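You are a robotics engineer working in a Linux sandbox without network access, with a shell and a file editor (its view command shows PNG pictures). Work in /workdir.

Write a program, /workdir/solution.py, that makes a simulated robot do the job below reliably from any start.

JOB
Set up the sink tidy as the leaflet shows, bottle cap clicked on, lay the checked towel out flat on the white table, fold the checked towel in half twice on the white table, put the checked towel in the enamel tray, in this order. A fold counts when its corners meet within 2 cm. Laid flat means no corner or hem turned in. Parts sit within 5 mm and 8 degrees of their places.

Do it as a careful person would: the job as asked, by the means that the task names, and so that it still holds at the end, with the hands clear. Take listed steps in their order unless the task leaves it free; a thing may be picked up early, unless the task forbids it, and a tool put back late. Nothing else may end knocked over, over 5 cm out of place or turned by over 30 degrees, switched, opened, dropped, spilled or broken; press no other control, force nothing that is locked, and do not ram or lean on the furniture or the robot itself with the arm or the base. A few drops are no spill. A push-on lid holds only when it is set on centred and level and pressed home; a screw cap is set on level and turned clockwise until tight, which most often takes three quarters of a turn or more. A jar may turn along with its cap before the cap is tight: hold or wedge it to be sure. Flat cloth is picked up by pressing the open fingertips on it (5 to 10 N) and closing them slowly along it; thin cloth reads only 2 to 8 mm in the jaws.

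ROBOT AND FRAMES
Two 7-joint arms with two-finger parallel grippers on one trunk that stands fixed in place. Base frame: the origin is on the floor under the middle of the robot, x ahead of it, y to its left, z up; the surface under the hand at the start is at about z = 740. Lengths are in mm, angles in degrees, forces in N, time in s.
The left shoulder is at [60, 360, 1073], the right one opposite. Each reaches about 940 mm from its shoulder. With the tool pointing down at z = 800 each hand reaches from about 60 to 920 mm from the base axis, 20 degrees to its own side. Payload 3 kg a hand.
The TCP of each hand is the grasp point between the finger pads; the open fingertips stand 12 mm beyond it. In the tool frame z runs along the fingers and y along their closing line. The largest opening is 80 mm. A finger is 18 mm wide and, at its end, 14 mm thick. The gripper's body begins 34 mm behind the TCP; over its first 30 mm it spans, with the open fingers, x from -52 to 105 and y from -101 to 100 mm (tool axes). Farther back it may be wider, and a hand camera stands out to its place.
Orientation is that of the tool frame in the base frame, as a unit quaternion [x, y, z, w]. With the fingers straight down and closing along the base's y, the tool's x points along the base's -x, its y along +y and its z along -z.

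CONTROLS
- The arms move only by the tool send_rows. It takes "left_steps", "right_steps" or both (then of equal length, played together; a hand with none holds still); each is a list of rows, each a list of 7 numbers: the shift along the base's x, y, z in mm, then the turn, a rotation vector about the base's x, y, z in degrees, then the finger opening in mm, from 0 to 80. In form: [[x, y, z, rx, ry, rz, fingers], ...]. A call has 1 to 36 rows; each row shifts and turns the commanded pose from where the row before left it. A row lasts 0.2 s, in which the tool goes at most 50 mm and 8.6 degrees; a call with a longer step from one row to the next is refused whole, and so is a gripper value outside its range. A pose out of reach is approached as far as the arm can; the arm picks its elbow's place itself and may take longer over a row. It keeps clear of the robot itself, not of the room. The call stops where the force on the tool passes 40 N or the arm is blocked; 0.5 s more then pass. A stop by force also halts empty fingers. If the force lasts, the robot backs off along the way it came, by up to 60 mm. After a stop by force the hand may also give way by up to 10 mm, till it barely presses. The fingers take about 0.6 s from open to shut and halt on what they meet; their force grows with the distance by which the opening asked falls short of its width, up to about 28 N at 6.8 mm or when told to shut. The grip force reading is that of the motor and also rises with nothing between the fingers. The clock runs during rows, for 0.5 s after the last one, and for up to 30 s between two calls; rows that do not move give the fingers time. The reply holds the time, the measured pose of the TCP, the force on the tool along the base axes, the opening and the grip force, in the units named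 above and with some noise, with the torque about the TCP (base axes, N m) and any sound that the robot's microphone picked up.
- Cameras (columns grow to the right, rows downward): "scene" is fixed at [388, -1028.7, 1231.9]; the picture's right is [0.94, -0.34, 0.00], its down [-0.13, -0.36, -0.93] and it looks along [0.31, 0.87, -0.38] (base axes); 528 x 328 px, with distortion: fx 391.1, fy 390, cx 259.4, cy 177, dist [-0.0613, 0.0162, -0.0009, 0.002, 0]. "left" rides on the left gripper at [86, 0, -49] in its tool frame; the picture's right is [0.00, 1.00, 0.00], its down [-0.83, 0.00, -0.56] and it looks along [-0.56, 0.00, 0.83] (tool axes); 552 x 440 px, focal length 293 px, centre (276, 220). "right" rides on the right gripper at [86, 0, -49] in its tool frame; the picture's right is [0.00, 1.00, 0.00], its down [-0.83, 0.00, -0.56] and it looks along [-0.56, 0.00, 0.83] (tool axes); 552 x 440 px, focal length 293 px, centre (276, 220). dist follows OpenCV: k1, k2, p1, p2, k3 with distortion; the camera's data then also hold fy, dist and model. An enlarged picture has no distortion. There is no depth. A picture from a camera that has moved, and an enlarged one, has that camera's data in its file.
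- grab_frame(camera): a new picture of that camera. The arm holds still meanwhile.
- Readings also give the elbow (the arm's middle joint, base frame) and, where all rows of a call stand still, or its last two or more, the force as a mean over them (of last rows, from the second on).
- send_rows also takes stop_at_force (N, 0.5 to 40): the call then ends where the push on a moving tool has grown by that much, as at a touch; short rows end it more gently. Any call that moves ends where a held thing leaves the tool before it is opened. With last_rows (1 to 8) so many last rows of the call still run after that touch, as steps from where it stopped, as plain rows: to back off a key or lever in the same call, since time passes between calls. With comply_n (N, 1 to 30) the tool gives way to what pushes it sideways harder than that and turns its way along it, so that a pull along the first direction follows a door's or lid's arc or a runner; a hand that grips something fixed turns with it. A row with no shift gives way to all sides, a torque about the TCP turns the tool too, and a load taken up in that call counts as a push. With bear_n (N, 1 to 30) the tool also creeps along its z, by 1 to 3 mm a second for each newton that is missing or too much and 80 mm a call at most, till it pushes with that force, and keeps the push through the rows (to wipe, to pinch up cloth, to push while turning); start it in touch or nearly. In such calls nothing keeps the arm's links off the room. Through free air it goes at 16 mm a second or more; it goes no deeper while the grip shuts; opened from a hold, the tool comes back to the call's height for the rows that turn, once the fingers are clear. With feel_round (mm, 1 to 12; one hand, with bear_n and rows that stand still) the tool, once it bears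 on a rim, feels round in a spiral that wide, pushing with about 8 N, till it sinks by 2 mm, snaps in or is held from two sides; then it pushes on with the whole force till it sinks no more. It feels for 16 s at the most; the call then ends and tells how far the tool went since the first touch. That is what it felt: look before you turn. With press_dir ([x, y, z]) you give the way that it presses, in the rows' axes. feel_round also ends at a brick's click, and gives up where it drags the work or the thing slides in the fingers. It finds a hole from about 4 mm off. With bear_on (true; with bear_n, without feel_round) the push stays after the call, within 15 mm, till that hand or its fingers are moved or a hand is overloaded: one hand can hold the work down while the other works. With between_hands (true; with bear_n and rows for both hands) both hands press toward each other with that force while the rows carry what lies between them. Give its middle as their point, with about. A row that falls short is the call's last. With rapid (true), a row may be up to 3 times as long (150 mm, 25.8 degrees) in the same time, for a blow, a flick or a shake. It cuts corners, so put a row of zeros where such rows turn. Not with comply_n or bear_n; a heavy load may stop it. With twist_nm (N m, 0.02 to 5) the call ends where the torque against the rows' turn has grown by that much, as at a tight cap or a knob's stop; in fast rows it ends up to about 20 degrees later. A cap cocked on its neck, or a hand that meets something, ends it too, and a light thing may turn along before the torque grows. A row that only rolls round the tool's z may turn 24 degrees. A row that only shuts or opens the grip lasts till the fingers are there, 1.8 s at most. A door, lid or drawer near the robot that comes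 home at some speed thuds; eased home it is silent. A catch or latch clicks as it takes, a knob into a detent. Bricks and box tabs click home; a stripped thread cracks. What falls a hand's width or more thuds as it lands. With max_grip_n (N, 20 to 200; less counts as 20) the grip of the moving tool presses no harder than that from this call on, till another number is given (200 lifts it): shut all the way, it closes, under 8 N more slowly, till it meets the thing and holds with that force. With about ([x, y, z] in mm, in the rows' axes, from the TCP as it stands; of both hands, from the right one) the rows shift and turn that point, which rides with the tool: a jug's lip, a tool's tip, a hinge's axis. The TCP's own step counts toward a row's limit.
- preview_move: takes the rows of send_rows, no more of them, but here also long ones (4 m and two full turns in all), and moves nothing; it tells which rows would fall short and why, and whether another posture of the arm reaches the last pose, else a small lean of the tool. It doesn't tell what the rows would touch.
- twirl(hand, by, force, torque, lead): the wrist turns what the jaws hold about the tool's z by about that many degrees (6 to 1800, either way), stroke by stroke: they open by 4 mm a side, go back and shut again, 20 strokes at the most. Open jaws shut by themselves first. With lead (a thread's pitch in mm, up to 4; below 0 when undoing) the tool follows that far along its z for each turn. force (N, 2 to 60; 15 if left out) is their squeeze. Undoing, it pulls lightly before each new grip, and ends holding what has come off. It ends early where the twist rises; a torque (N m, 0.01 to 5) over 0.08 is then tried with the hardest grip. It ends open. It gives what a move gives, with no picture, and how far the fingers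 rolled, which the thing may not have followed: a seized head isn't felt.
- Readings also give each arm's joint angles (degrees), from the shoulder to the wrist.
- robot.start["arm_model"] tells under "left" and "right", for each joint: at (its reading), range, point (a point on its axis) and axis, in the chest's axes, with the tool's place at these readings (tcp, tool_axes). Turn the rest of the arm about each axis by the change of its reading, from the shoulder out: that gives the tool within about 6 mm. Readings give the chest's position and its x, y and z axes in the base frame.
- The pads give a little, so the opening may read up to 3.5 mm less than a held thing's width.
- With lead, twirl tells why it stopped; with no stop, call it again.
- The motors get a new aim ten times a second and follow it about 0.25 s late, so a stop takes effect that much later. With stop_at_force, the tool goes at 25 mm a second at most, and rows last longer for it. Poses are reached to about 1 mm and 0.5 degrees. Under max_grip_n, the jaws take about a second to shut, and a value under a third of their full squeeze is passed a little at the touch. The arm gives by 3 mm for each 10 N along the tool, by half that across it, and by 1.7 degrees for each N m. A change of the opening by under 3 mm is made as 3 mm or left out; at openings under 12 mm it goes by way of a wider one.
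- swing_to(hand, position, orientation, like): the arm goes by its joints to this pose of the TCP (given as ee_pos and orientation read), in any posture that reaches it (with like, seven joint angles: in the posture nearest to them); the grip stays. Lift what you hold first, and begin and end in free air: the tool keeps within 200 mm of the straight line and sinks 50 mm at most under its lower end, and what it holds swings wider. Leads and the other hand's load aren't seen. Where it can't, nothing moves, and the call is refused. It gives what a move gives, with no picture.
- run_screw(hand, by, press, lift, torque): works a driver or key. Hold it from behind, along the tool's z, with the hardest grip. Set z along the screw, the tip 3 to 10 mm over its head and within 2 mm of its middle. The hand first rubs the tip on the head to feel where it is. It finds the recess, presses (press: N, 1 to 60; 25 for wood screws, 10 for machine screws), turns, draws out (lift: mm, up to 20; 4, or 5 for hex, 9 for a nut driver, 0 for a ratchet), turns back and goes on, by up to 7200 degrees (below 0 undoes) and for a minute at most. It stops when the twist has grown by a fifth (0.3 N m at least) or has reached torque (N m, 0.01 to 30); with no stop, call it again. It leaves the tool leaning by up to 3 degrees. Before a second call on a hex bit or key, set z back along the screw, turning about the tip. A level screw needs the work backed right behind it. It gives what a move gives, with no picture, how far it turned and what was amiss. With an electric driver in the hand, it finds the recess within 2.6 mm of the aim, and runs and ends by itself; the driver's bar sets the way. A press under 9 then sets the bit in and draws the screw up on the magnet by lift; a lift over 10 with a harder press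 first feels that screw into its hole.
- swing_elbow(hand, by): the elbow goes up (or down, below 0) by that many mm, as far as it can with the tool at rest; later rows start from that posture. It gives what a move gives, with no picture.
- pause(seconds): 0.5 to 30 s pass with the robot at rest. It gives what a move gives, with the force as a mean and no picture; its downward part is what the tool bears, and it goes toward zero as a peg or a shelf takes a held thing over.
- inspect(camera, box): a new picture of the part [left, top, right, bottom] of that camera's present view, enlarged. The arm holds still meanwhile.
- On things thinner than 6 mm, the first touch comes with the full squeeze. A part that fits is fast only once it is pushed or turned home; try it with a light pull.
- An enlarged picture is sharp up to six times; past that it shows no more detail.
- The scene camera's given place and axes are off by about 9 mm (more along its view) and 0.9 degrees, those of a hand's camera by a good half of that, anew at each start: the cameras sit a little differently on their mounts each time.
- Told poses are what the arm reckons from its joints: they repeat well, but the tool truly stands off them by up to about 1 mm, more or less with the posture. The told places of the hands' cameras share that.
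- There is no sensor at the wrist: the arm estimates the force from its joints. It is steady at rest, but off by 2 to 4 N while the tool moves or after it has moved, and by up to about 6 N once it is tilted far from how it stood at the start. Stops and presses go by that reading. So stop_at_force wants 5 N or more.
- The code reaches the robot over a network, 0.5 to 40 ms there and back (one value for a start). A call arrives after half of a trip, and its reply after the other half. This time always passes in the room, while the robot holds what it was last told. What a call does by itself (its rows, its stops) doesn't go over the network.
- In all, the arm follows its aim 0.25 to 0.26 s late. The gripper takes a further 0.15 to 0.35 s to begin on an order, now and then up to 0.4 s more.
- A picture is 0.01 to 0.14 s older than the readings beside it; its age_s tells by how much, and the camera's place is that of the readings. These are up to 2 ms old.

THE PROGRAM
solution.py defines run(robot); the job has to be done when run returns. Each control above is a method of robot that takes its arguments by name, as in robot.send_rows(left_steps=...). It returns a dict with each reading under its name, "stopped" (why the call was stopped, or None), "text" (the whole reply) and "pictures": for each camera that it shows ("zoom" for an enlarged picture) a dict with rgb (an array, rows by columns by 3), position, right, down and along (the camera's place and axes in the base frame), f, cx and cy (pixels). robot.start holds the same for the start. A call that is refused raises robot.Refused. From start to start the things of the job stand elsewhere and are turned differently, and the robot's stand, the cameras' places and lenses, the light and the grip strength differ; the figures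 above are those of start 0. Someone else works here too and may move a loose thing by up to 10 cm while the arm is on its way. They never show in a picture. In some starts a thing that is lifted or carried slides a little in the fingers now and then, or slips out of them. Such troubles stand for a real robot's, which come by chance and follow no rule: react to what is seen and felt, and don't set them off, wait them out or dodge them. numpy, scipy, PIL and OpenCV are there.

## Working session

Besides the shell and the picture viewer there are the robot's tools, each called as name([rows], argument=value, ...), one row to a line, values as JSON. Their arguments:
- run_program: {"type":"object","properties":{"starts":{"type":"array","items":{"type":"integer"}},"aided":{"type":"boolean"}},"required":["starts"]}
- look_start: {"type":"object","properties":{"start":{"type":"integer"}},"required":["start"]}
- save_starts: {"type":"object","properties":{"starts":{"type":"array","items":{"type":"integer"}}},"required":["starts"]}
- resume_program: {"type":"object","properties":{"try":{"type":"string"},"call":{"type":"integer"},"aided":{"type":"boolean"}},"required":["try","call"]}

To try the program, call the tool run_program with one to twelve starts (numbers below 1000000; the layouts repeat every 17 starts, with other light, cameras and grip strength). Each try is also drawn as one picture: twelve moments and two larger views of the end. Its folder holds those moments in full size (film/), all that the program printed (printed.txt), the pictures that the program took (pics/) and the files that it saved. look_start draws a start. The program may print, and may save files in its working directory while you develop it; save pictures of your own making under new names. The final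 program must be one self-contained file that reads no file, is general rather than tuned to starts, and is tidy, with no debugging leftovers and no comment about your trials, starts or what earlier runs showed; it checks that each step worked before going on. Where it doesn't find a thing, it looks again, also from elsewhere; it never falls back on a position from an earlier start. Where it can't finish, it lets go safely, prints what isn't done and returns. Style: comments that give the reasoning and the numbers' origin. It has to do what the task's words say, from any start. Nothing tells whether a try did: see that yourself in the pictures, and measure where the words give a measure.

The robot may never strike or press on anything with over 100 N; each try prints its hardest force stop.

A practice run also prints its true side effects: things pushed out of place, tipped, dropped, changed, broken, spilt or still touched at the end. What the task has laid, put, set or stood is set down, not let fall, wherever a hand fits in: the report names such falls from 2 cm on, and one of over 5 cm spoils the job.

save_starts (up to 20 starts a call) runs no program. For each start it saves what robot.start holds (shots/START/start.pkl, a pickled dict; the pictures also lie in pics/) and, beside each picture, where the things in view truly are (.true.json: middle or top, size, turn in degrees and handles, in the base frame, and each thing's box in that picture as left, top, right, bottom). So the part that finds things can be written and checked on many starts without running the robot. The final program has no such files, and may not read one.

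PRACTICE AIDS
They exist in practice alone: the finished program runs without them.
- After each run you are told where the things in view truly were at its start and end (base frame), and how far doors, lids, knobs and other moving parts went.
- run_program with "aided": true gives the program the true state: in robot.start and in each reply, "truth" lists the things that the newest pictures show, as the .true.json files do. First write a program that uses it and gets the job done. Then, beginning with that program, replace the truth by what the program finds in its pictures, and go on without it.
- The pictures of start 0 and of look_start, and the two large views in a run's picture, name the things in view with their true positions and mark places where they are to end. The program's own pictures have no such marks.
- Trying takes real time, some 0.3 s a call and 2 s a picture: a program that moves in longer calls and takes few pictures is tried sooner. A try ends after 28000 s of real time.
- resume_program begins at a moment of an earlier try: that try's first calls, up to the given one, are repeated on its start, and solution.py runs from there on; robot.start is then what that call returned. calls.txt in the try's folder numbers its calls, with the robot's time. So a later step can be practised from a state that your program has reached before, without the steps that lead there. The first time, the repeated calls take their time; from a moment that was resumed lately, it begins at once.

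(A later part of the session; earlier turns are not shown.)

```bash
cd /workdir; ls; wc -l src/*.py; cat dev/mk.sh; cat src/a_head.py src/b_rig.py
```

```text
__pycache__
dev
pics
runs
shots
solution.py
src
src_bak1
src_bak2
start0
tmp
   51 src/a_head.py
  164 src/b_rig.py
  138 src/c1_shapes.py
  157 src/c2_view.py
  210 src/c3_find.py
   55 src/c4_cloth.py
   70 src/d_plan.py
  177 src/e_room.py
  277 src/f_tidy.py
  452 src/g_towel.py
   20 src/h_run.py
   55 src/z_dbg.py
 1826 total
#!/bin/bash
cd /workdir; F=""; for a in "$@"; do F="$F dev/$a.py"; done; cat src/[a-y]*.py src/z_dbg.py $F > solution.py; python3 -m py_compile solution.py; date
import itertools

import cv2
import numpy as np
from scipy import ndimage
from scipy.optimize import least_squares
from scipy.spatial.transform import Rotation

TABLE = 740.0
HANDS = ('left', 'right')
SHOULDER = {'left': np.array([60.0, 360.0]), 'right': np.array([60.0, -360.0])}
SHOULDER_HEIGHT = 1073.0
FINGERS_DOWN = Rotation.from_quat([0, 1, 0, 0])
UP = np.array([0, 0, 1.0, 0, 0, 0])
CAMERA_AT = np.array([86.0, 0.0, -49.0])
CAMERA_AXES = np.array([[0, 1, 0], [-0.8255, 0, -0.5644], [-0.5644, 0, 0.8255]]).T  # right, down, along


class GiveUp(Exception):
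    """A step could not be done."""


def heading(degrees):
    return np.array([np.cos(np.radians(degrees)), np.sin(np.radians(degrees))])


def bearing(vector):
    return np.degrees(np.arctan2(vector[1], vector[0]))


def wrap(angle, middle=0.0, period=360.0):
    """The angle, changed by whole periods to lie nearest to middle."""
    return (angle - middle + period / 2) % period - period / 2 + middle


def unit(vector):
    return vector / np.linalg.norm(vector)


def pose(xy, z, yaw, pitch=0.0, roll=0.0):
    return np.array([xy[0], xy[1], z, yaw, pitch, roll], float)


def at_height(at, z):
    return np.r_[at[:2], z, at[3:]]


def attitude(at):
    return Rotation.from_euler('ZYX', at[3:], degrees=True) * FINGERS_DOWN


class Rig:
    """The robot, with the newest readings and the pose each hand was last told."""

    def __init__(self, robot):
        self.robot = robot
        self.state = dict(robot.start)
        self.aim = {hand: self.measured(hand) for hand in HANDS}
        self.grip = {hand: min(80.0, self.width(hand)) for hand in HANDS}
        self.heard = ''

    def call(self, name, **arguments):
        reply = getattr(self.robot, name)(**arguments)
        self.state.update(reply)
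        self.heard += reply.get('heard') or ''
        if reply.get('heard'): log('   HEARD', reply['heard'])  #D
        return reply

    def measured(self, hand):
        at = np.array(self.state[hand + '_ee_pos'], float)
        turn = Rotation.from_quat(self.state[hand + '_orientation']) * FINGERS_DOWN.inv()
        yaw, pitch, roll = turn.as_euler('ZYX', degrees=True)
        return pose(at, at[2], wrap(yaw, middle_yaw(hand, at)), pitch, roll)

    def force(self, hand):
        return np.array(self.state[hand + '_wrist_force'], float)

    def width(self, hand):
        return self.state[hand + '_grip_width']

    def rows(self, legs, turn_step=8.2):
        """Rows along straight legs; a leg is a dict of goals by hand, with its step in mm a row."""
        hands = [hand for hand in HANDS if any(hand in leg for leg in legs)]
        at = {hand: self.aim[hand] for hand in hands}
        rows = {hand: [] for hand in hands}
        for leg in legs:
            way = {hand: leg.get(hand, at[hand]) - at[hand] for hand in hands}
            count = max(max(np.linalg.norm(w[:3]) / leg.get('step', 45), np.abs(w[3:]).sum() / turn_step, 1)
                        for w in way.values())
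            count = int(np.ceil(count))
            for hand in hands:
                for _ in range(count):
                    goal = at[hand] + way[hand] / count
                    turn = (attitude(goal) * attitude(at[hand]).inv()).as_rotvec(degrees=True)
                    rows[hand].append([float(v) for v in (*(goal - at[hand])[:3], *turn, self.grip[hand])])
                    at[hand] = goal
        for hand in hands:  # the arm follows late, and is to be at rest when the call returns
            rows[hand].append([0.0] * 6 + [self.grip[hand]])
        return rows, at

    def move(self, *legs, **options):
        """Runs the legs; returns why the motion ended early, or None."""
        rows, goals = self.rows(legs)
        stopped = None
        for first in range(0, len(next(iter(rows.values()))), 36):
            steps = {hand + '_steps': rows[hand][first:first + 36] for hand in rows}
            reply = self.call('send_rows', **steps, **options)
            stopped = reply['stopped'] or ('short' if 'short by' in reply['text'] else None)
            if stopped == 'short': log('   SHORT', np.round(list(goals.values())).tolist(), [l[:10] + l[62:150] for l in reply['text'].split('\n') if 'short' in l])  #D
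            elif stopped and 'as was asked' not in stopped: log('   STOP', stopped[:90], np.round([self.measured(h) for h in goals]).tolist())  #D
            if stopped:
                break
        misses = {hand: np.linalg.norm(self.measured(hand)[:3] - goal[:3]) for hand, goal in goals.items()}
        if stopped == 'short' and max(misses.values()) < 10:
            stopped = None
        for hand, goal in goals.items():
            self.aim[hand] = goal if misses[hand] < 6 and not stopped else self.measured(hand)
        return stopped

    def reaches(self, hand, poses):
        """Whether the arm could go through the poses; nothing moves."""
        rows = self.rows([{hand: at, 'step': 200} for at in poses], 40)[0][hand]
        try:
            text = self.robot.preview_move(**{hand + '_steps': rows})['text']
        except self.robot.Refused:
            return False
        log('   preview', len(rows), text[:200].replace('\n', ' '))  #D
        return 'short by' not in text

    def go(self, hand, goal, step=45, **options):
        return self.move({hand: goal, 'step': step}, **options)

    def shifted(self, hands, by, step=45):
        return {**{hand: self.aim[hand] + np.r_[by, 0, 0, 0] for hand in hands}, 'step': step}

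    def shift(self, hands, by, step=45, **options):
        return self.move(self.shifted(hands, by, step), **options)

    def trim(self, hand):
        """A pose is reached only to a mm or two and half a degree, but the readings show what is missing."""
        goal = self.aim[hand]
        was = (self.measured(hand) - goal)[[0, 1, 4, 5]].round(1)  #D
        for _ in range(2):
            miss = (self.measured(hand) - goal) * [1, 1, 0, 0, 1, 1]
            if np.linalg.norm(miss[:2]) > 0.4 or np.linalg.norm(miss[4:]) > 0.2:
                self.aim[hand] = goal + miss
                self.go(hand, goal)
        log('   trim', was, (self.measured(hand) - goal)[[0, 1, 4, 5]].round(1))  #D

    def swing(self, hand, goal):
        """Goes by the joints, to the posture with the elbow on top; tells whether there was a way."""
        try:
            self.call('swing_to', hand=hand, position=goal[:3].tolist(), like=upright_joints(hand, goal).tolist(),
                      orientation=attitude(goal).as_quat().tolist())
        except self.robot.Refused:
            log('   swing refused', hand, np.round(goal).tolist())  #D
            return False
        self.aim[hand] = goal if np.linalg.norm(self.measured(hand)[:3] - goal[:3]) < 6 else self.measured(hand)
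        return True

    def unwind(self, hand):
        """Long runs of rows let the elbow drift sideways, toward the joints' stops; this sets it upright."""
        drift = np.array(self.state[hand + '_joint angles']) - upright_joints(hand, self.aim[hand])
        if np.abs(drift[[0, 2]]).max() > 22:
            self.swing(hand, self.aim[hand])

    def jaws(self, hands, opening, **options):
        self.grip.update({hand: float(opening) for hand in hands})
        steps = {hand + '_steps': [[0.0] * 6 + [float(opening)]] for hand in hands}
        return self.call('send_rows', **steps, **options)['stopped']

    def jaws_one_sided(self, hand, opening, still, pace):
        """Works the jaws by pace mm a row while the hand follows, so that the finger on the side still stays where
        it is. The gripper answers about a row later than the arm, so one of them is given a row's start."""
        first = self.grip[hand]
        count = int(np.ceil(abs(opening - first) / pace))
        shares = np.clip(np.arange(count + 4) / count, 0, 1)
        later = np.r_[0, shares[:-1]]
        moves, widths = (shares, later) if opening < first else (later, shares)
        way = (first - opening) / 2 * still
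        steps = [[*map(float, share * way), 0.0, 0.0, 0.0, 0.0, float(first + width * (opening - first))]
                 for share, width in zip(np.diff(moves), widths[1:])]
        stopped = self.call('send_rows', **{hand + '_steps': steps}, max_grip_n=200)['stopped']
        if stopped: log('   STOP one-sided', stopped[:90])  #D
        self.aim[hand] = self.measured(hand) if stopped else self.aim[hand] + np.r_[way, 0, 0, 0, 0]
        self.grip[hand] = float(opening)
        if stopped:  # a wad that collapses in the jaws is taken for a loss, and ends the call
            self.jaws([hand], opening)


def middle_yaw(hand, xy):
    """The yaw at the middle of the last joint's range (-209 to 119 degrees)."""
    return bearing(xy[:2] - SHOULDER[hand]) + (45 if hand == 'right' else -45)


def wrist_of(hand, at):
    """The wrist from the shoulder. By the arm model it lies 210 mm behind the TCP and 88 mm to the near side."""
    axis = attitude(at).apply([0, 0, 1])
    arm = at[:3] - 210 * axis - np.r_[SHOULDER[hand], SHOULDER_HEIGHT]
    return arm - 88 * unit(arm - (arm @ axis) * axis)


def upright_joints(hand, at):
    """Roughly the joint angles for a pose with the elbow on top; the links are 327 and 393 mm long."""
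    wrist = wrist_of(hand, at)
    span = np.clip(np.linalg.norm(wrist), 220, 715)
    shoulder = (np.degrees(np.arccos(wrist[2] / np.linalg.norm(wrist)))
                - np.degrees(np.arccos((327 ** 2 + span ** 2 - 393 ** 2) / (2 * 327 * span))) - 14.6)
    elbow = 26.8 + np.degrees(np.arccos((span ** 2 - 327 ** 2 - 393 ** 2) / (2 * 327 * 393)))
    lean = at[4] * np.cos(np.radians(at[3] - bearing(wrist)))
    mirror = 1 if hand == 'right' else -1
    return np.array([mirror * bearing(wrist), shoulder, 0, elbow, 0, 180 - shoulder - elbow + lean,
                     mirror * (bearing(wrist) - at[3])])
```

```bash
cd /workdir; cat src/c1_shapes.py src/c2_view.py
```

```text
# A thing's place is (x, y, z of its foot, yaw, pitch, roll). Round things are given by their outline
# (radius, height) from the foot up, the others by length, width and height.
PROFILES = {
    'cup': [(26.8, 0), (26.8, 66)],
    'brush': [(19.5, 0), (20, 16), (21, 34), (18, 37), (9, 46), (9, 72), (14.7, 84), (14.5, 95), (11, 100), (4, 101)],
    'bottle': [(26.3, 0), (26.5, 83.5), (10.7, 100), (10.7, 114)],
    'cap': [(14.4, 0), (14.6, 13), (13, 17), (4.5, 19), (4.5, 27)]}
BLOCKS = {'tidy': (156, 110, 32), 'sponge': (83, 22.4, 57), 'squeezed sponge': (83, 15, 57), 'tray': (232, 316, 26)}
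HOLES, HOLE_RADIUS = ((-39, -16), (39, -16)), 28.0
CUP_BORE, CAP_BORE = 25.7, 11.4
SLOT, SLOT_SIZE = (0, 36), (88, 25.5)
# From the leaflet, in its order: where each part's foot belongs in the tidy's frame, turned like the tidy. That puts
# the sponge's green side outward and the bottle's label to the front.
SEATS = {'sponge': (*SLOT, 6), 'cup': (*HOLES[0], 6), 'brush': (*HOLES[0], 10), 'bottle': (*HOLES[1], 6),
         'cap': (*HOLES[1], 106)}
# The seats that each part could drop into.
NESTS = {'sponge': ['sponge'], 'cup': ['cup', 'bottle'], 'brush': ['brush', 'bottle'], 'bottle': ['bottle'],
         'cap': ['cap']}
TABLE_TOP = np.array([0, 0, TABLE, 0, 0, 0])
LEAFLET_LEAN = 0.5  # mm back for each mm up


def axes_of(place):
    return Rotation.from_euler('ZYX', place[3:], degrees=True).as_matrix()


def to_base(place, points):
    return points @ axes_of(place).T + place[:3]


def to_own(place, points):
    return (points - place[:3]) @ axes_of(place)


def in_tidy(tidy, seat):
    return np.r_[to_base(tidy, np.array(SEATS[seat], float)), tidy[3:]]


def grid(xs, ys, zs):
    return np.array(np.meshgrid(xs, ys, zs)).reshape(3, -1).T


def circle(count):
    return heading(np.arange(count) * 360 / count).T


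def distance_to(name, place, points):
    """Signed distances of points from a thing."""
    x, y, up = np.moveaxis(to_own(place, points), -1, 0)
    if name in PROFILES:
        outline = np.array(PROFILES[name], float)
        chain = np.vstack([[0, 0], outline, [0, outline[-1, 1]]])
        out = np.hypot(x, y)
        gaps = []
        for (r, h), (dr, dh) in zip(chain, np.diff(chain, axis=0)):
            share = np.clip(((out - r) * dr + (up - h) * dh) / (dr * dr + dh * dh), 0, 1)
            gaps.append(np.hypot(out - r - share * dr, up - h - share * dh))
        inside = out < np.interp(up, outline[:, 1], outline[:, 0], left=0, right=0)
        return np.min(gaps, axis=0) * np.where(inside, -1, 1)
    if name == 'table':
        return up
    if name == 'leaflet':  # its place is the middle of its lower edge; an A3 sheet
        beyond = np.array([np.abs(x) - 210, (LEAFLET_LEAN * up - y) * 0.9, up - 265])
    else:
        length, width, top = BLOCKS[name]
        beyond = np.array([np.abs(x) - length / 2, np.abs(y) - width / 2, np.abs(up - top / 2) - top / 2])
    return np.linalg.norm(np.maximum(beyond, 0), axis=0) + np.minimum(beyond.max(axis=0), 0)


def line_edge(start, end, margin):
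    """Rows of (point, direction) along a straight edge, its ends left out."""
    start, end = np.array(start, float), np.array(end, float)
    length = np.linalg.norm(end - start)
    way = (end - start) / length
    return [np.r_[start + s * way, way] for s in np.arange(margin, length - margin + 0.1, max(3, length / 40))]


def ring_edge(middle, radius, height, directions):
    return [np.r_[middle + radius * d, height, -d[1], d[0], 0] for d in directions]


def frame_edges(middle, size, height):
    corners = [np.r_[np.add(middle, np.multiply(size, sign) / 2), height]
               for sign in ((-1, -1), (1, -1), (1, 1), (-1, 1))]
    return [row for k in range(4) for row in line_edge(corners[k - 1], corners[k], 4)]


def block_outline(size, eye, margin):
    """The edges of a box between a face that the eye sees and one that it does not."""
    middle, half = np.array([0, 0, size[2] / 2]), np.array(size) / 2
    rows = []
    for along, a, b in ((0, 1, 2), (1, 2, 0), (2, 0, 1)):
        for sign_a, sign_b in ((-1, -1), (-1, 1), (1, -1), (1, 1)):
            if (sign_a * (eye - middle)[a] > half[a]) != (sign_b * (eye - middle)[b] > half[b]):
                ends = np.tile(half, (2, 1))
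                ends[:, [a, b]] *= sign_a, sign_b
                ends[0, along] *= -1
                rows += line_edge(*(ends + middle), margin)
    return rows


def round_outline(profile, eye):
    """Where the lines of sight graze a turned thing: on its flanks, and on the rings where flanks meet."""
    outline = np.array(profile, float)
    steps = np.diff(outline, axis=0)
    normals = np.vstack([[0, -1], [unit(np.array([dh, -dr])) for dr, dh in steps], [0, 1]])
    rows = []
    for start, step, (out, up) in zip(outline, steps, normals[1:]):
        count = int(np.ceil(np.linalg.norm(step) / 4))
        for radius, height in start + np.outer((np.arange(count) + 0.5) / count, step):
            cosine = (radius - up * (eye[2] - height) / out) / max(np.hypot(*eye[:2]), 1e-6)
            for side in (-1, 1) if abs(cosine) < 1 else ():
                d = heading(bearing(eye) + side * np.degrees(np.arccos(cosine)))
                rows.append(np.r_[radius * d, height, unit(np.r_[step[0] * d, step[1]])])
    for k, (radius, height) in enumerate(outline):
        around = circle(int(radius * 2.2))
        seen = [out * (around @ eye[:2] - radius) + up * (eye[2] - height) > 0 for out, up in normals[k:k + 2]]
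        if normals[k + 1, 1] > normals[k, 1]:
            rows += ring_edge(np.zeros(2), radius, height, around[seen[0] != seen[1]])
    return rows


def edges_of(name, eye):
    """Rows of (point, direction), in the thing's frame, of the edges that show from the eye."""
    if name == 'tidy':
        length, width, top = BLOCKS[name]
        rows = frame_edges((0, 0), (length, width), top) + frame_edges(SLOT, SLOT_SIZE, top)
        rows += [row for hole in HOLES for row in ring_edge(np.array(hole), HOLE_RADIUS, top, circle(48))]
    elif name in BLOCKS:
        rows = block_outline(BLOCKS[name], eye, 25 if name == 'tray' else 5)
    else:
        rows = round_outline(PROFILES[name], eye)
    if name == 'cup':  # the rim's inner edge shows far better than its outer one
        top = PROFILES[name][-1][1]
        rows = [row for row in rows if row[2] < top] + ring_edge(np.zeros(2), CUP_BORE, top, circle(60))
    if name == 'cap' and eye[2] < 0:  # a fallen cap's outline is nearly round, but its mouth tells how it lies
        rows += ring_edge(np.zeros(2), CAP_BORE, 0, circle(40))
    return np.array(rows)
def ramp(value, low, high):
    return np.clip((value - low) / (high - low), 0, 1)


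def colour_maps(rgb, tone):
    """The bounds lie between the things' colours as measured under many lights."""
    smooth = cv2.GaussianBlur(rgb, (0, 0), 0.6)
    bright = smooth.sum(axis=2)
    white = np.median(smooth[bright >= np.percentile(bright, 70)], axis=0)
    red, green, blue = np.moveaxis(smooth / white, -1, 0)
    total = red + green + blue + 0.08
    warm, sunny = np.log((red + 0.04) / (green + 0.04)), np.log((green + 0.04) / (blue + 0.04))
    yellow = ramp(sunny - 3.3 * warm, 0.05, 0.2) * ramp(warm, -0.12, 0) * ramp(green - blue, 0.1, 0.2)
    grey = ramp(np.abs(warm) + np.abs(sunny), 0.35, 0.2)
    grain = tone.mean(axis=2) - cv2.GaussianBlur(tone.mean(axis=2), (0, 0), 2)
    grain = cv2.GaussianBlur(np.abs(grain), (0, 0), 1.5)
    maps = {'red': np.minimum(red - green, 2 * (red - green - 2 * (green - blue))) / total,
            'wood': ramp(red - blue, 0.15, 0.25) * ramp(sunny - warm, -0.02, 0.06) * (1 - yellow),
            'yellow': yellow,
            'green': ramp(-warm, 0.12, 0.3) * ramp(sunny, 0.02, 0.12),
            'blue': ramp(-warm, 0.02, 0.07) * ramp(-sunny, 0.03, 0.09),
            'black': ramp(total / 3, 0.45, 0.3) * grey,
            'steel': ramp(grain - np.median(grain), 0.004, 0.03) * cv2.erode(grey, np.ones((5, 5), np.uint8)),
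            'white': np.minimum(total / 3, 1)}
    maps['foam'] = np.maximum(maps['yellow'], maps['green'])
    return {name: values.astype(np.float32) for name, values in maps.items()}


class View:
    """A picture of a hand's camera."""

    def __init__(self, picture, opening, mount):
        self.rgb = picture['rgb'].astype(np.float32)
        self.focal, self.centre = picture['f'], np.array([picture['cx'], picture['cy']]) - 0.5
        self.told_eye = np.array(picture['position'], float)
        self.told_axes = np.array([picture['right'], picture['down'], picture['along']], float).T
        self.tone = np.log(cv2.GaussianBlur(self.rgb, (0, 0), 0.7) + 40)
        self.colours = {}
        self.correct(mount)
        self.free = self.outside_fingers(opening)

    def correct(self, mount):
        """The mount is the camera's true shift (mm) and turn (degrees) from its told place, in its own axes."""
        self.eye = self.told_eye + self.told_axes @ mount[:3]
        self.axes = self.told_axes @ Rotation.from_rotvec(mount[3:], degrees=True).as_matrix()

    def project(self, points):
        seen = (points - self.eye) @ self.axes
        return seen[..., :2] / np.maximum(seen[..., 2:], 1) * self.focal + self.centre

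    def outside_fingers(self, opening):
        free = np.ones(self.rgb.shape[:2], np.float32)
        free[:3] = free[-3:] = free[:, :3] = free[:, -3:] = 0
        for side in (-1, 1):
            finger = np.vstack([grid([-11, 11], side * (opening / 2 + np.array([-1.5, 17])), [13, -12]),
                                grid([-14, 14], side * (opening / 2 + np.array([6, 42])), [-36])])
            hull = self.project(((finger - CAMERA_AT) @ CAMERA_AXES) @ self.told_axes.T + self.told_eye)
            cv2.fillConvexPoly(free, cv2.convexHull(hull.astype(np.int32)), 0)
        return free

    def shows(self, points, things):
        """Which points are in the picture, and hidden neither by the fingers nor by the things."""
        shown = sample(self.free, self.project(points)[None])[0] > 0.99
        toward = self.eye - points
        toward /= np.linalg.norm(toward, axis=1, keepdims=True)
        sight = points[:, None] + toward[:, None] * np.arange(7, 150, 5)[:, None]
        for name, (place, margin) in things.items():
            shown &= distance_to(name, place, sight).min(axis=1) > margin
        return shown

    def colour(self, name):
        """A map of how much each pixel has the named colour, with the table taken as white."""
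        if not self.colours:
            self.colours = colour_maps(self.rgb, self.tone)
        return self.colours[name]

    def contrast(self, pixels, normals, brighter):
        """How sharply the colour changes across the normals; with brighter, only a change to a lighter one counts."""
        change = sample(self.tone, pixels + 0.6 * normals) - sample(self.tone, pixels - 0.6 * normals)
        return np.linalg.norm(np.maximum(change, 0) if brighter else change, axis=-1)


def sample(image, pixels):
    pixels = pixels.astype(np.float32)
    return cv2.remap(image, pixels[..., 0], pixels[..., 1], cv2.INTER_LINEAR)


def match_edges(view, name, things, span):
    """Pairs the thing's edge points with the picture's edges. A wide span looks for one shift of the whole
    outline, a narrow one searches across each edge. Gives rows of (own point, pixel, normal, contrast)."""
    place = things[name]
    edges = edges_of(name, to_own(place, view.eye))
    points = to_base(place, edges[:, :3])
    shown = view.shows(points, {other: (at, -0.8 if other == name else 2) for other, at in things.items()})
    if shown.sum() < 8:
        return np.empty((0, 8))
    edges, points = edges[shown], points[shown]
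    pixels = view.project(points)
    along = view.project(points + edges[:, 3:] @ axes_of(place).T) - pixels
    along /= np.linalg.norm(along, axis=1, keepdims=True) + 1e-9
    normals = along[:, ::-1] * [1, -1]
    normals *= np.sign(((pixels - view.project(place[:3])) * normals).sum(axis=1, keepdims=True) + 1e-9)
    brighter = name == 'tray'  # its dark wall has an inner edge as sharp as the outer one
    if span > 6:
        shifts = grid(*[np.arange(-span, span + 1)] * 2, [0])[:, :2]
        score = np.sqrt(view.contrast(pixels[:, None] + shifts, normals[:, None], brighter)).mean(axis=0)
        return np.c_[edges[:, :3], pixels + shifts[score.argmax()], normals, np.ones(len(pixels))]
    offsets = np.arange(-span - 0.5, span + 0.6, 0.5)
    across = pixels[:, None] + offsets[:, None] * normals[:, None]
    contrast = sum(view.contrast(across + k * along[:, None], normals[:, None], brighter)
                   for k in (-1.2, 0, 1.2)) / 3
    before, at, after = contrast[:, :-2], contrast[:, 1:-1], contrast[:, 2:]
    peaks = np.where((at > before) & (at >= after), at * np.exp(-(offsets[1:-1] / span) ** 2), 0)
    best = np.arange(len(peaks)), peaks.argmax(axis=1)
    fine = 0.25 * (before - after)[best] / np.minimum((before - 2 * at + after)[best], -1e-6)
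    found = pixels + (offsets[1:-1][best[1]] + np.clip(fine, -0.3, 0.3))[:, None] * normals
    return np.c_[edges[:, :3], found, normals, np.where(peaks[best] > 0, at[best], 0)]


def fit_together(things, free, views, spans, mount=None):
    """Fits the free components of the things' places to the edges in the views, and the camera's mount if one is
    given (it is changed in place). Gives the places and, by name, the share of the outline that was met."""
    things = {name: place.copy() for name, place in things.items()}
    slots = [(name, k) for name in free for k in free[name]]
    for span in spans:
        matches = [(name, view, match_edges(view, name, things, span)) for name in free for view in views]
        weights = np.minimum(np.concatenate([rows[:, 7] for _, _, rows in matches]) / 0.25, 1)
        if len(weights) < 15:
            return things, dict.fromkeys(free, 0.0)
        first = np.array([things[name][k] for name, k in slots])

        def misses(values):
            for (name, k), value in zip(slots, values):
                things[name][k] = value
            if mount is not None:
                mount[:] = values[len(slots):]
                for view in views:
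                    view.correct(mount)
            return np.concatenate([((view.project(to_base(things[name], rows[:, :3])) - rows[:, 3:5]) * rows[:, 5:7])
                                   .sum(axis=1) for name, view, rows in matches])

        def cost(values):
            miss = misses(values)
            # The small terms hold what the pictures leave open; mounts are off by about 3 mm and 0.3 degrees.
            return np.r_[weights * miss / (1 + (miss / (0.25 * span)) ** 2) ** 0.25,
                         (values[:len(slots)] - first) * 0.02,
                         values[len(slots):] / np.repeat([3, 0.3], 3) if mount is not None else []]

        miss = misses(least_squares(cost, np.r_[first, mount if mount is not None else []], max_nfev=15).x)
    met = (np.abs(miss) < 1.3) & (weights > 0.25)
    owner = np.concatenate([[name] * len(rows) for name, _, rows in matches])
    return things, {name: met[owner == name].sum() / max((owner == name).sum(), 15) for name in free}


def fit(name, place, views, others, free, spans=(9, 4, 2.5, 2), mount=None):
    things, met = fit_together({**others, name: place}, {name: free}, views, spans, mount)
    return things[name], met[name]
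```

```bash
cd /workdir; cat src/c3_find.py src/c4_cloth.py src/d_plan.py
```

```text
def rings(*sizes):
    """Points on level rings, each given by radius and height."""
    return np.vstack([np.c_[radius * circle(10), np.full(10, height)] for radius, height in sizes])


def printed(*spots):
    """Points on the leaflet, each given by its distance to the right and its height."""
    return np.array([(right, LEAFLET_LEAN * up, up) for right, up in spots])


def around(length, width, height):
    return np.vstack([grid([-length / 2, length / 2], width * np.array([-0.3, 0, 0.3]), [height]),
                      grid(length * np.array([-0.35, -0.12, 0.12, 0.35]), [-width / 2, width / 2], [height])])


# Where a thing shows a colour (weight above 0) and where, beside it, that colour has ended (below 0).
MARKS = {
    'tidy': [('wood', 1, np.vstack([around(144, 100, 32), grid([0], [-20, 10], [32])])), ('wood', -1, around(182, 136, 20))],
    'tray': [('blue', 1, around(205, 290, 15)), ('blue', -1, around(262, 346, 15))],
    'sponge': [('yellow', 0.75, grid([-34, -12, 12, 34], [-4], [35, 55])), ('green', 0.25, grid([-30, 0, 30], [9], [55])),
               ('yellow', -1, around(108, 44, 45))],
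    'fallen sponge': [('foam', 0.8, grid([-28, 0, 28], [0], [14, 28, 42])),
                      ('foam', -1, grid([-62, 62], [-17, 17], [-14, 71]))],
    'cup': [('steel', 0.6, rings((26, 66))), ('steel', 0.4, rings((20, 40), (20, 54))),
            ('steel', -0.8, rings((44, 30), (42, 66)))],
    'brush': [('wood', 1, rings((12, 30), (3, 60), (8, 88))), ('wood', -1, rings((36, 30), (32, 85)))],
    'bottle': [('green', 1, rings((16, 15), (18, 82), (5, 108))), ('green', -1, rings((42, 25), (40, 80)))],
    'cap': [('black', 1, rings((9, 8), (2, 20))), ('black', -1, rings((25, 10)))],
    'leaflet': [('wood', 0.5, printed((110, 40), (150, 38), (190, 38), (112, 82), (188, 82), (150, 65), (15, 60), (50, 50),
                                      (78, 50), (-150, 170), (-175, 175), (-120, 175))),
                ('green', 0.35, printed((-137, 78), (-137, 50), (-50, 22), (65, 78), (186, 55))),
                ('black', 0.15, printed((-50, 63), (-14, 115))),
                ('white', 0.5, printed((150, 22), (150, 100), (100, 40), (40, 25), (-95, 75), (-10, 70), (-175, 100))),
                ('white', -0.5, printed((110, 60), (190, 75), (60, 45), (-137, 75), (-50, 63), (65, 78)))]}
# The pitch and roll at which a fallen part comes to lie (the cap rests on its spout), or may lean on something.
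LYING = {'sponge': [(0, 90), (90, 0)], 'cup': [(0, 90)], 'brush': [(0, 95)], 'bottle': [(0, 90)], 'cap': [(0, 132)]}
LEANING = [(0, 30), (0, 60), (25, 0)]


def hull_of(name):
    """Points on a thing's surface, in its own frame."""
    if name in PROFILES:
        return rings(*PROFILES[name], *[(PROFILES[name][0][0], up) for up in np.arange(20, PROFILES[name][1][1], 20)])
    length, width, top = BLOCKS[name]
    return grid(np.linspace(-length, length, 5) / 2, [-width / 2, width / 2], [0, top])


def middle_of(name):
    return np.array([0, 0, 0 if name == 'leaflet' else hull_of(name)[:, 2].max() / 2])


def tilt_of(place):
    return np.degrees(np.arccos(np.clip(axes_of(place)[2, 2], -1, 1)))


def resting(name, spots, turn, tidy=None):
    """The places of a thing that is turned so and rests on the table or the tidy, its middle over each of the spots."""
    axes = axes_of(np.r_[0, 0, 0, turn])
    feet = np.c_[spots - (axes @ middle_of(name))[:2], np.full(len(spots), TABLE)]
    if name != 'leaflet':
        hull = hull_of(name) @ axes.T
        ground = np.zeros((len(spots), len(hull)))
        if tidy is not None:
            over = np.abs(to_own(tidy, feet[:, None] + hull)[..., :2]) < np.divide(BLOCKS['tidy'][:2], 2)
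            ground += BLOCKS['tidy'][2] * over.all(axis=2)
        feet[:, 2] += (ground - hull[:, 2]).max(axis=1)
    return np.c_[feet, np.tile(turn, (len(spots), 1))]


def likeness(name, places, views):
    """How well the views show the thing's colours, for places that are all turned alike: 1 at best, 0 for none."""
    score = 0
    for colour, weight, marks in MARKS['fallen sponge' if name == 'sponge' and tilt_of(places[0]) > 28 else name]:
        points = places[:, None, :3] + marks @ axes_of(places[0]).T
        shown, found = 0.2, 0
        for view in views:
            pixels = view.project(points)
            free = sample(view.free, pixels)
            shown, found = shown + free.mean(axis=1), found + (free * sample(view.colour(colour), pixels)).mean(axis=1)
        score = score + weight * found / shown
    return score


def search(name, views, spots, turns, count, tidy=None):
    """The likeliest places of a thing that differ from each other, with their likeness, the best first."""
    places = np.array([resting(name, spots, turn, tidy) for turn in turns])
    scores = np.array([likeness(name, alike, views) for alike in places])
    found = []
    for _ in range(count):
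        turn, spot = np.unravel_index(scores.argmax(), scores.shape)
        found.append((places[turn, spot], scores[turn, spot]))
        alike = np.abs(wrap(turns - turns[turn])).max(axis=1) < 35
        scores[np.ix_(alike, np.linalg.norm(spots - spots[spot], axis=1) < 25)] = -np.inf
    return found


def plan_grid(low, high, step):
    return grid(*[np.arange(a, b + 1, step) for a, b in zip(low, high)], [0])[:, :2]


def table_edge(views, axis, across, along):
    """Where, of the values across on that axis, the dark floor gives way to the white table; None if nowhere."""
    plan = np.meshgrid(across, along, indexing='ij')
    points = np.dstack([plan[axis], plan[1 - axis], np.full(plan[0].shape, TABLE)])
    steps, shown = 0, 8
    for view in views:
        pixels = view.project(points)
        white, free = sample(view.colour('white'), pixels), sample(view.free, pixels) > 0.99
        both = free[4:] & free[:-4]
        steps, shown = steps + ((white[4:] - white[:-4]) * both).sum(axis=1), shown + both.sum(axis=1)
    steps = ndimage.gaussian_filter1d(steps / shown, 1)
    log('    edge', across[2 + steps.argmax()], round(float(steps.max()), 2))  #D
    return across[2 + steps.argmax()] if steps.max() > 0.08 else None


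def label_yaw(place, views, others):
    """The yaw of the bottle, whose label covers 130 degrees about its own -y, and the votes by which that beats any
    yaw more than 7 degrees off. The lead is next to nothing unless an end of the label was seen."""
    angles = np.arange(0, 360, 2)
    normals = np.c_[heading(angles).T, np.zeros(len(angles))]
    votes = np.zeros(len(angles))
    for view in views:
        for height in (41, 55, 69):
            points = place[:3] + 26.5 * normals + [0, 0, height]
            toward = view.eye - points
            distance = np.linalg.norm(toward, axis=1)
            facing = np.maximum((toward * normals).sum(axis=1) / distance - 0.15, 0) * 200 / distance
            green = sample(view.colour('green'), view.project(points)[None])[0]
            votes += (0.5 - green) * facing * view.shows(points, {name: (at, 2) for name, at in others.items()})
    scores = ndimage.uniform_filter1d(votes, 65, mode='wrap') * 65
    best = scores.argmax()
    beside = np.abs(wrap(angles - angles[best])) > 7
    log('   label', wrap(angles[best] + 90), round(scores[best] - scores[beside].max(), 2), W['bottle'][3] if 'bottle' in W else '')  #D
    return angles[best] + 90.0, scores[best] - scores[beside].max()


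def facing(name, place, views):
    """Half a turn leaves the sponge's outline as it is, so only its colours tell which side is the green one."""
    twins = [place, place * [1, 1, 1, 1, -1, -1] + [0, 0, 0, 180, 0, 0]] if name == 'sponge' else [place]
    return max(twins, key=lambda twin: likeness(name, twin[None], views)[0])


def loose(name):
    """The components of an upright thing's place that its outline tells."""
    return (0, 1, 3) if name in BLOCKS else (0, 1)


def rated(name, place, views, others, free, granted=0):
    """A fit, after its merit: how well the colours and the edges agree with it. Above 1 it is the thing."""
    place, met = fit(name, place, views, others, free)
    place = facing(name, place, views)
    sunk = to_base(place, hull_of(name))[:, 2].min() < TABLE - 5
    return max(likeness(name, place[None], views)[0], granted) + met - (met < 0.5) / 2 - sunk / 2, place


def tumbled(name, place, views, others):
    """Fits a part that may lie in any way. A fit finds only the nearest match, so it is begun again and again from
    the best place so far, tipped at random about a point of the part. Under 9 degrees of tilt the part stands."""
    merit, place = rated(name, place, views, others, range(6))
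    chance = np.random.default_rng(0)
    for _ in range(24):
        pivot = to_base(place, chance.uniform(0, 2) * middle_of(name))
        tip = Rotation.from_rotvec(chance.normal(0, 14, 3), degrees=True)
        turn = (tip * Rotation.from_matrix(axes_of(place))).as_euler('ZYX', degrees=True)
        trial = np.r_[pivot + tip.apply(place[:3] - pivot), turn]
        merit, place = max((merit, place), rated(name, trial, views, others, range(6)), key=lambda pair: pair[0])
    if tilt_of(place) < 9:
        return rated(name, np.r_[place[:4], 0, 0], views, others, (*loose(name), 2))
    return merit - 0.1, place  # a fit that is free to tilt always meets a little more


def locate(name, views, others, low, high, fallen=False):
    """The place of a thing whose middle lies between low and high, or None. The colours name a few places, and the
    edges decide between them. A part that may have fallen is also sought lying, leaning, and on or in the tidy."""
    tidy = others['tidy'] if fallen else None
    spots = plan_grid(low, high, {'tidy': 10, 'tray': 16, 'sponge': 6}.get(name, 7 if fallen else 4))
    for other, place in others.items():
        if not (fallen and other == 'tidy'):
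            spots = spots[distance_to(other, place, np.c_[spots, np.full(len(spots), TABLE + 15)]) > 8]
    if not len(spots):
        return None

    def guesses(rests, count):
        turns = [(yaw, *rest) for rest in rests for yaw in (range(0, 360, 15) if name in BLOCKS or any(rest) else [0])]
        return [place for place, like in search(name, views, spots, np.array(turns, float), count, tidy) if like > 0.2]

    fits = [rated(name, place, views, others, loose(name)) for place in guesses([(0, 0)], 4)]
    if fallen:
        # In the tidy the cup's colour is mostly hidden, so it is taken for granted.
        fits += [rated(name, in_tidy(tidy, seat), views, others, loose(name), 0.4 * (name == 'cup'))
                 for seat in NESTS[name]]
        lying = [rated(name, place, views, others, range(4)) for place in guesses(LYING[name], 10)]
        leaning = [rated(name, place, views, others, range(6)) for place in guesses(LEANING, 8)]
        best = sorted(lying + leaning, key=lambda pair: pair[0])[-3:]
        fits += lying + [tumbled(name, place, views, others) for _, place in best]
    merit, place = max(fits + [(1.0, None)], key=lambda pair: pair[0])
    if place is not None and not place[4:].any():  # from a coarse guess, one fit does not get all the way
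        place = fit(name, place, views, others, loose(name), (6, 4, 2.5, 2, 2))[0]
    log('   ', name, *[f'{m:.2f} {p.round().astype(int).tolist()}' for m, p in sorted(fits, key=lambda pair: -pair[0])[:3]])  #D
    return place


def locate_leaflet(views, front):
    """It stands at the back of the table, roughly facing the robot. Two rounds, the second finer."""
    place = np.array([front + 470, -250, TABLE, -90, 0, 0.0])
    for span, step, turn in (((140, 300), 10, 30), ((12, 12), 3, 6)):
        turns = np.array([(place[3] + yaw, 0, 0) for yaw in np.linspace(-turn, turn, 13)])
        place, like = search('leaflet', views, plan_grid(place[:2] - span, place[:2] + span, step), turns, 1)[0]
    log('    leaflet', place.round().tolist(), round(float(like), 2))  #D
    return place if like > 0.45 else None
class Cloth:
    """The towel's outline on the table, as a map with one cell for each mm."""
    ORIGIN, SHAPE = np.array([150, -450]), (900, 1250)

    def __init__(self, view, height=2):
        cells = np.dstack([*(np.indices(self.SHAPE) + self.ORIGIN[:, None, None]), np.full(self.SHAPE, TABLE + height)])
        pixels = view.project(cells)
        self.seen = sample(view.free, pixels) > 0.99
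        redness = sample(view.colour('red'), pixels) * self.seen
        # Glare pales the red, so the checks are told from the stripes by the deepest red around them.
        red = (redness > np.maximum(0.05, 0.5 * cv2.dilate(redness, np.ones((41, 41), np.uint8)).clip(0, 0.4)))
        red = cv2.morphologyEx(red.astype(np.uint8), cv2.MORPH_OPEN, np.ones((3, 3), np.uint8))
        # The pale stripes between the red checks are 12 mm wide.
        whole = cv2.morphologyEx(red | (redness > 0.12), cv2.MORPH_CLOSE, np.ones((19, 19), np.uint8))
        outlines = cv2.findContours(whole, cv2.RETR_EXTERNAL, cv2.CHAIN_APPROX_NONE)[0]
        self.mask = np.zeros(self.SHAPE, np.uint8)
        self.area = 0
        if outlines:
            outline = max(outlines, key=cv2.contourArea)
            cv2.fillPoly(self.mask, [outline], 1)
            self.area = int(self.mask.sum())
            self.outline = (outline[:, 0, ::-1] + self.ORIGIN).astype(float)
            self.middle = np.array(ndimage.center_of_mass(self.mask)) + self.ORIGIN
            areas = cv2.connectedComponentsWithStats(red & self.mask)[2][:, cv2.CC_STAT_AREA]
            self.squares = np.flatnonzero((areas > 640) & (areas < 1050))
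            self.whole = self.seen[cv2.dilate(self.mask, np.ones((7, 7), np.uint8)) > 0].all()
            self.turn = wrap(-cv2.minAreaRect(outline)[2], 0, 90)
            self.ahead, self.left = heading(self.turn), heading(self.turn + 90)
            self.size = np.ptp(self.outline @ np.c_[self.ahead, self.left], axis=0)

    def corner(self, ahead, left):
        """The corner on the far (1) or near (-1), and the left (1) or right (-1) side."""
        return self.outline[np.argmax(self.outline @ (ahead * self.ahead + left * self.left))]

    def side_from(self, corner, roughly):
        """The direction of the side that runs from a corner roughly that way."""
        away = self.outline - corner
        ring = away[np.abs(np.linalg.norm(away, axis=1) - 65) < 2]
        return unit(ring[np.argmax(ring @ roughly)]) if len(ring) else roughly

    def covers(self, points):
        cells = np.clip(np.round(points - self.ORIGIN).astype(int), 0, np.subtract(self.SHAPE, 1))
        return self.mask[cells[..., 0], cells[..., 1]] > 0

    def edge(self, near, outward):
        """How far the cloth reaches beyond a point near its edge (below 0: it ends before the point)."""
        steps = np.arange(-70, 70)
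        on = self.covers(near + np.outer(steps, outward))
        return steps[on][-1] if on.any() else steps[0]

    def spot_along(self, near, outward, opening, inset=10):
        """Where fingers that close along the edge stand with both tips on the cloth."""
        along = np.array([-outward[1], outward[0]])
        reach = min(self.edge(near + side * (opening / 2 + 2) * along, outward) for side in (-1, 0, 1))
        return near + (reach - inset) * outward
def hand_points(opening):
    """Points on the lower side of the fingers, the body, the camera and the wrist, in the tool frame."""
    half = opening / 2
    return np.vstack([
        grid([-9, 0, 9], [-half - 14, -half, half, half + 14], [12]),
        grid([-10, 10], [-half - 26, half + 26], [-14]),
        grid(np.linspace(-42, 36, 7), np.linspace(-101, 101, 17), [-34]),
        grid([-52, 36], np.linspace(-104, 104, 9), [-64, -110]),
        grid(np.linspace(48, 105, 6), [-20, 0, 20], [-34, -64]),
        *[np.c_[62 * circle(12), np.full(12, z)] for z in (-150, -200, -250)]])


WRIST_POINTS = np.c_[120 * circle(12), np.full(12, -210)]  # the wrist's joints stand out this far, to any side


def in_tool(at, points):
    return attitude(at).inv().apply(points - at[:3])


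def clearance(poses, points, things):
    """The least distance of tool-frame points from the things, for each of the poses."""
    poses = np.atleast_2d(poses)
    turned = (Rotation.from_euler('ZYX', poses[:, 3:], degrees=True) * FINGERS_DOWN).as_matrix()
    placed = points @ turned.transpose(0, 2, 1) + poses[:, None, :3]
    return np.min([distance_to(name, place, placed).min(axis=1) for name, place in things.items()]
                  + [np.full(len(poses), np.inf)], axis=0)


def in_reach(hand, at, spare=0):
    """The elbow must be neither stretched nor folded up, and the last joint off its stops."""
    return 270 < np.linalg.norm(wrist_of(hand, at)) < 698 - spare and abs(at[3] - middle_yaw(hand, at)) < 160


def may_tip(hand, at):
    """Whether a strongly pitched hand reaches. With the wrist far outward the forearm would dip to the table."""
    return in_reach(hand, at, 20) and at[4] * np.cos(np.radians(at[3] - bearing(at[:2] - SHOULDER[hand]))) < 42


def leaned(hand, at):
    """The pose, with the fingers tipped toward or away from the shoulder as far as reaching it takes."""
    turn = heading(bearing(at[:2] - SHOULDER[hand]) - at[3])
    for lean in sorted(range(-40, 41, 4), key=abs):
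        tipped = at + np.r_[0, 0, 0, 0, -lean * turn[0], lean * turn[1]]
        if in_reach(hand, tipped):
            return tipped
    return at


def viewpoint(hand, target, distance, yaw, pitches, things):
    """A pose whose camera has the target in the middle of the part of its picture that is above the fingers."""
    sight = CAMERA_AT + distance * CAMERA_AXES @ unit(np.array([0, -0.22, 1]))
    for pitch in pitches:
        at = pose((0, 0), 0, yaw, pitch)
        at[:3] = target - attitude(at).apply(sight)
        if in_reach(hand, at, 20) and clearance(at, hand_points(80), things)[0] > 18:
            return at
    return None


def overlook(hand, corners, yaw):
    """The pose in reach whose camera is nearest to the corners and has them all in its picture, above the fingers."""
    def merit(at):
        seen = (in_tool(at, corners) - CAMERA_AT) @ CAMERA_AXES
        across, down = 293 * seen[:, :2].T / seen[:, 2]
        spare = np.min([276 - np.abs(across), 220 + down, 70 - down])  # pixels; the fingers begin 70 below the centre
        return 10 * min(spare, 18) - np.linalg.norm(seen, axis=1).max()

    poses = (pose((x, corners[:, 1].mean()), z, yaw, pitch) for x in range(400, 780, 30)
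             for z in range(960, 1260, 30) for pitch in range(-2, 35, 6))
    return max((at for at in poses if in_reach(hand, at, 20)), key=merit)
```

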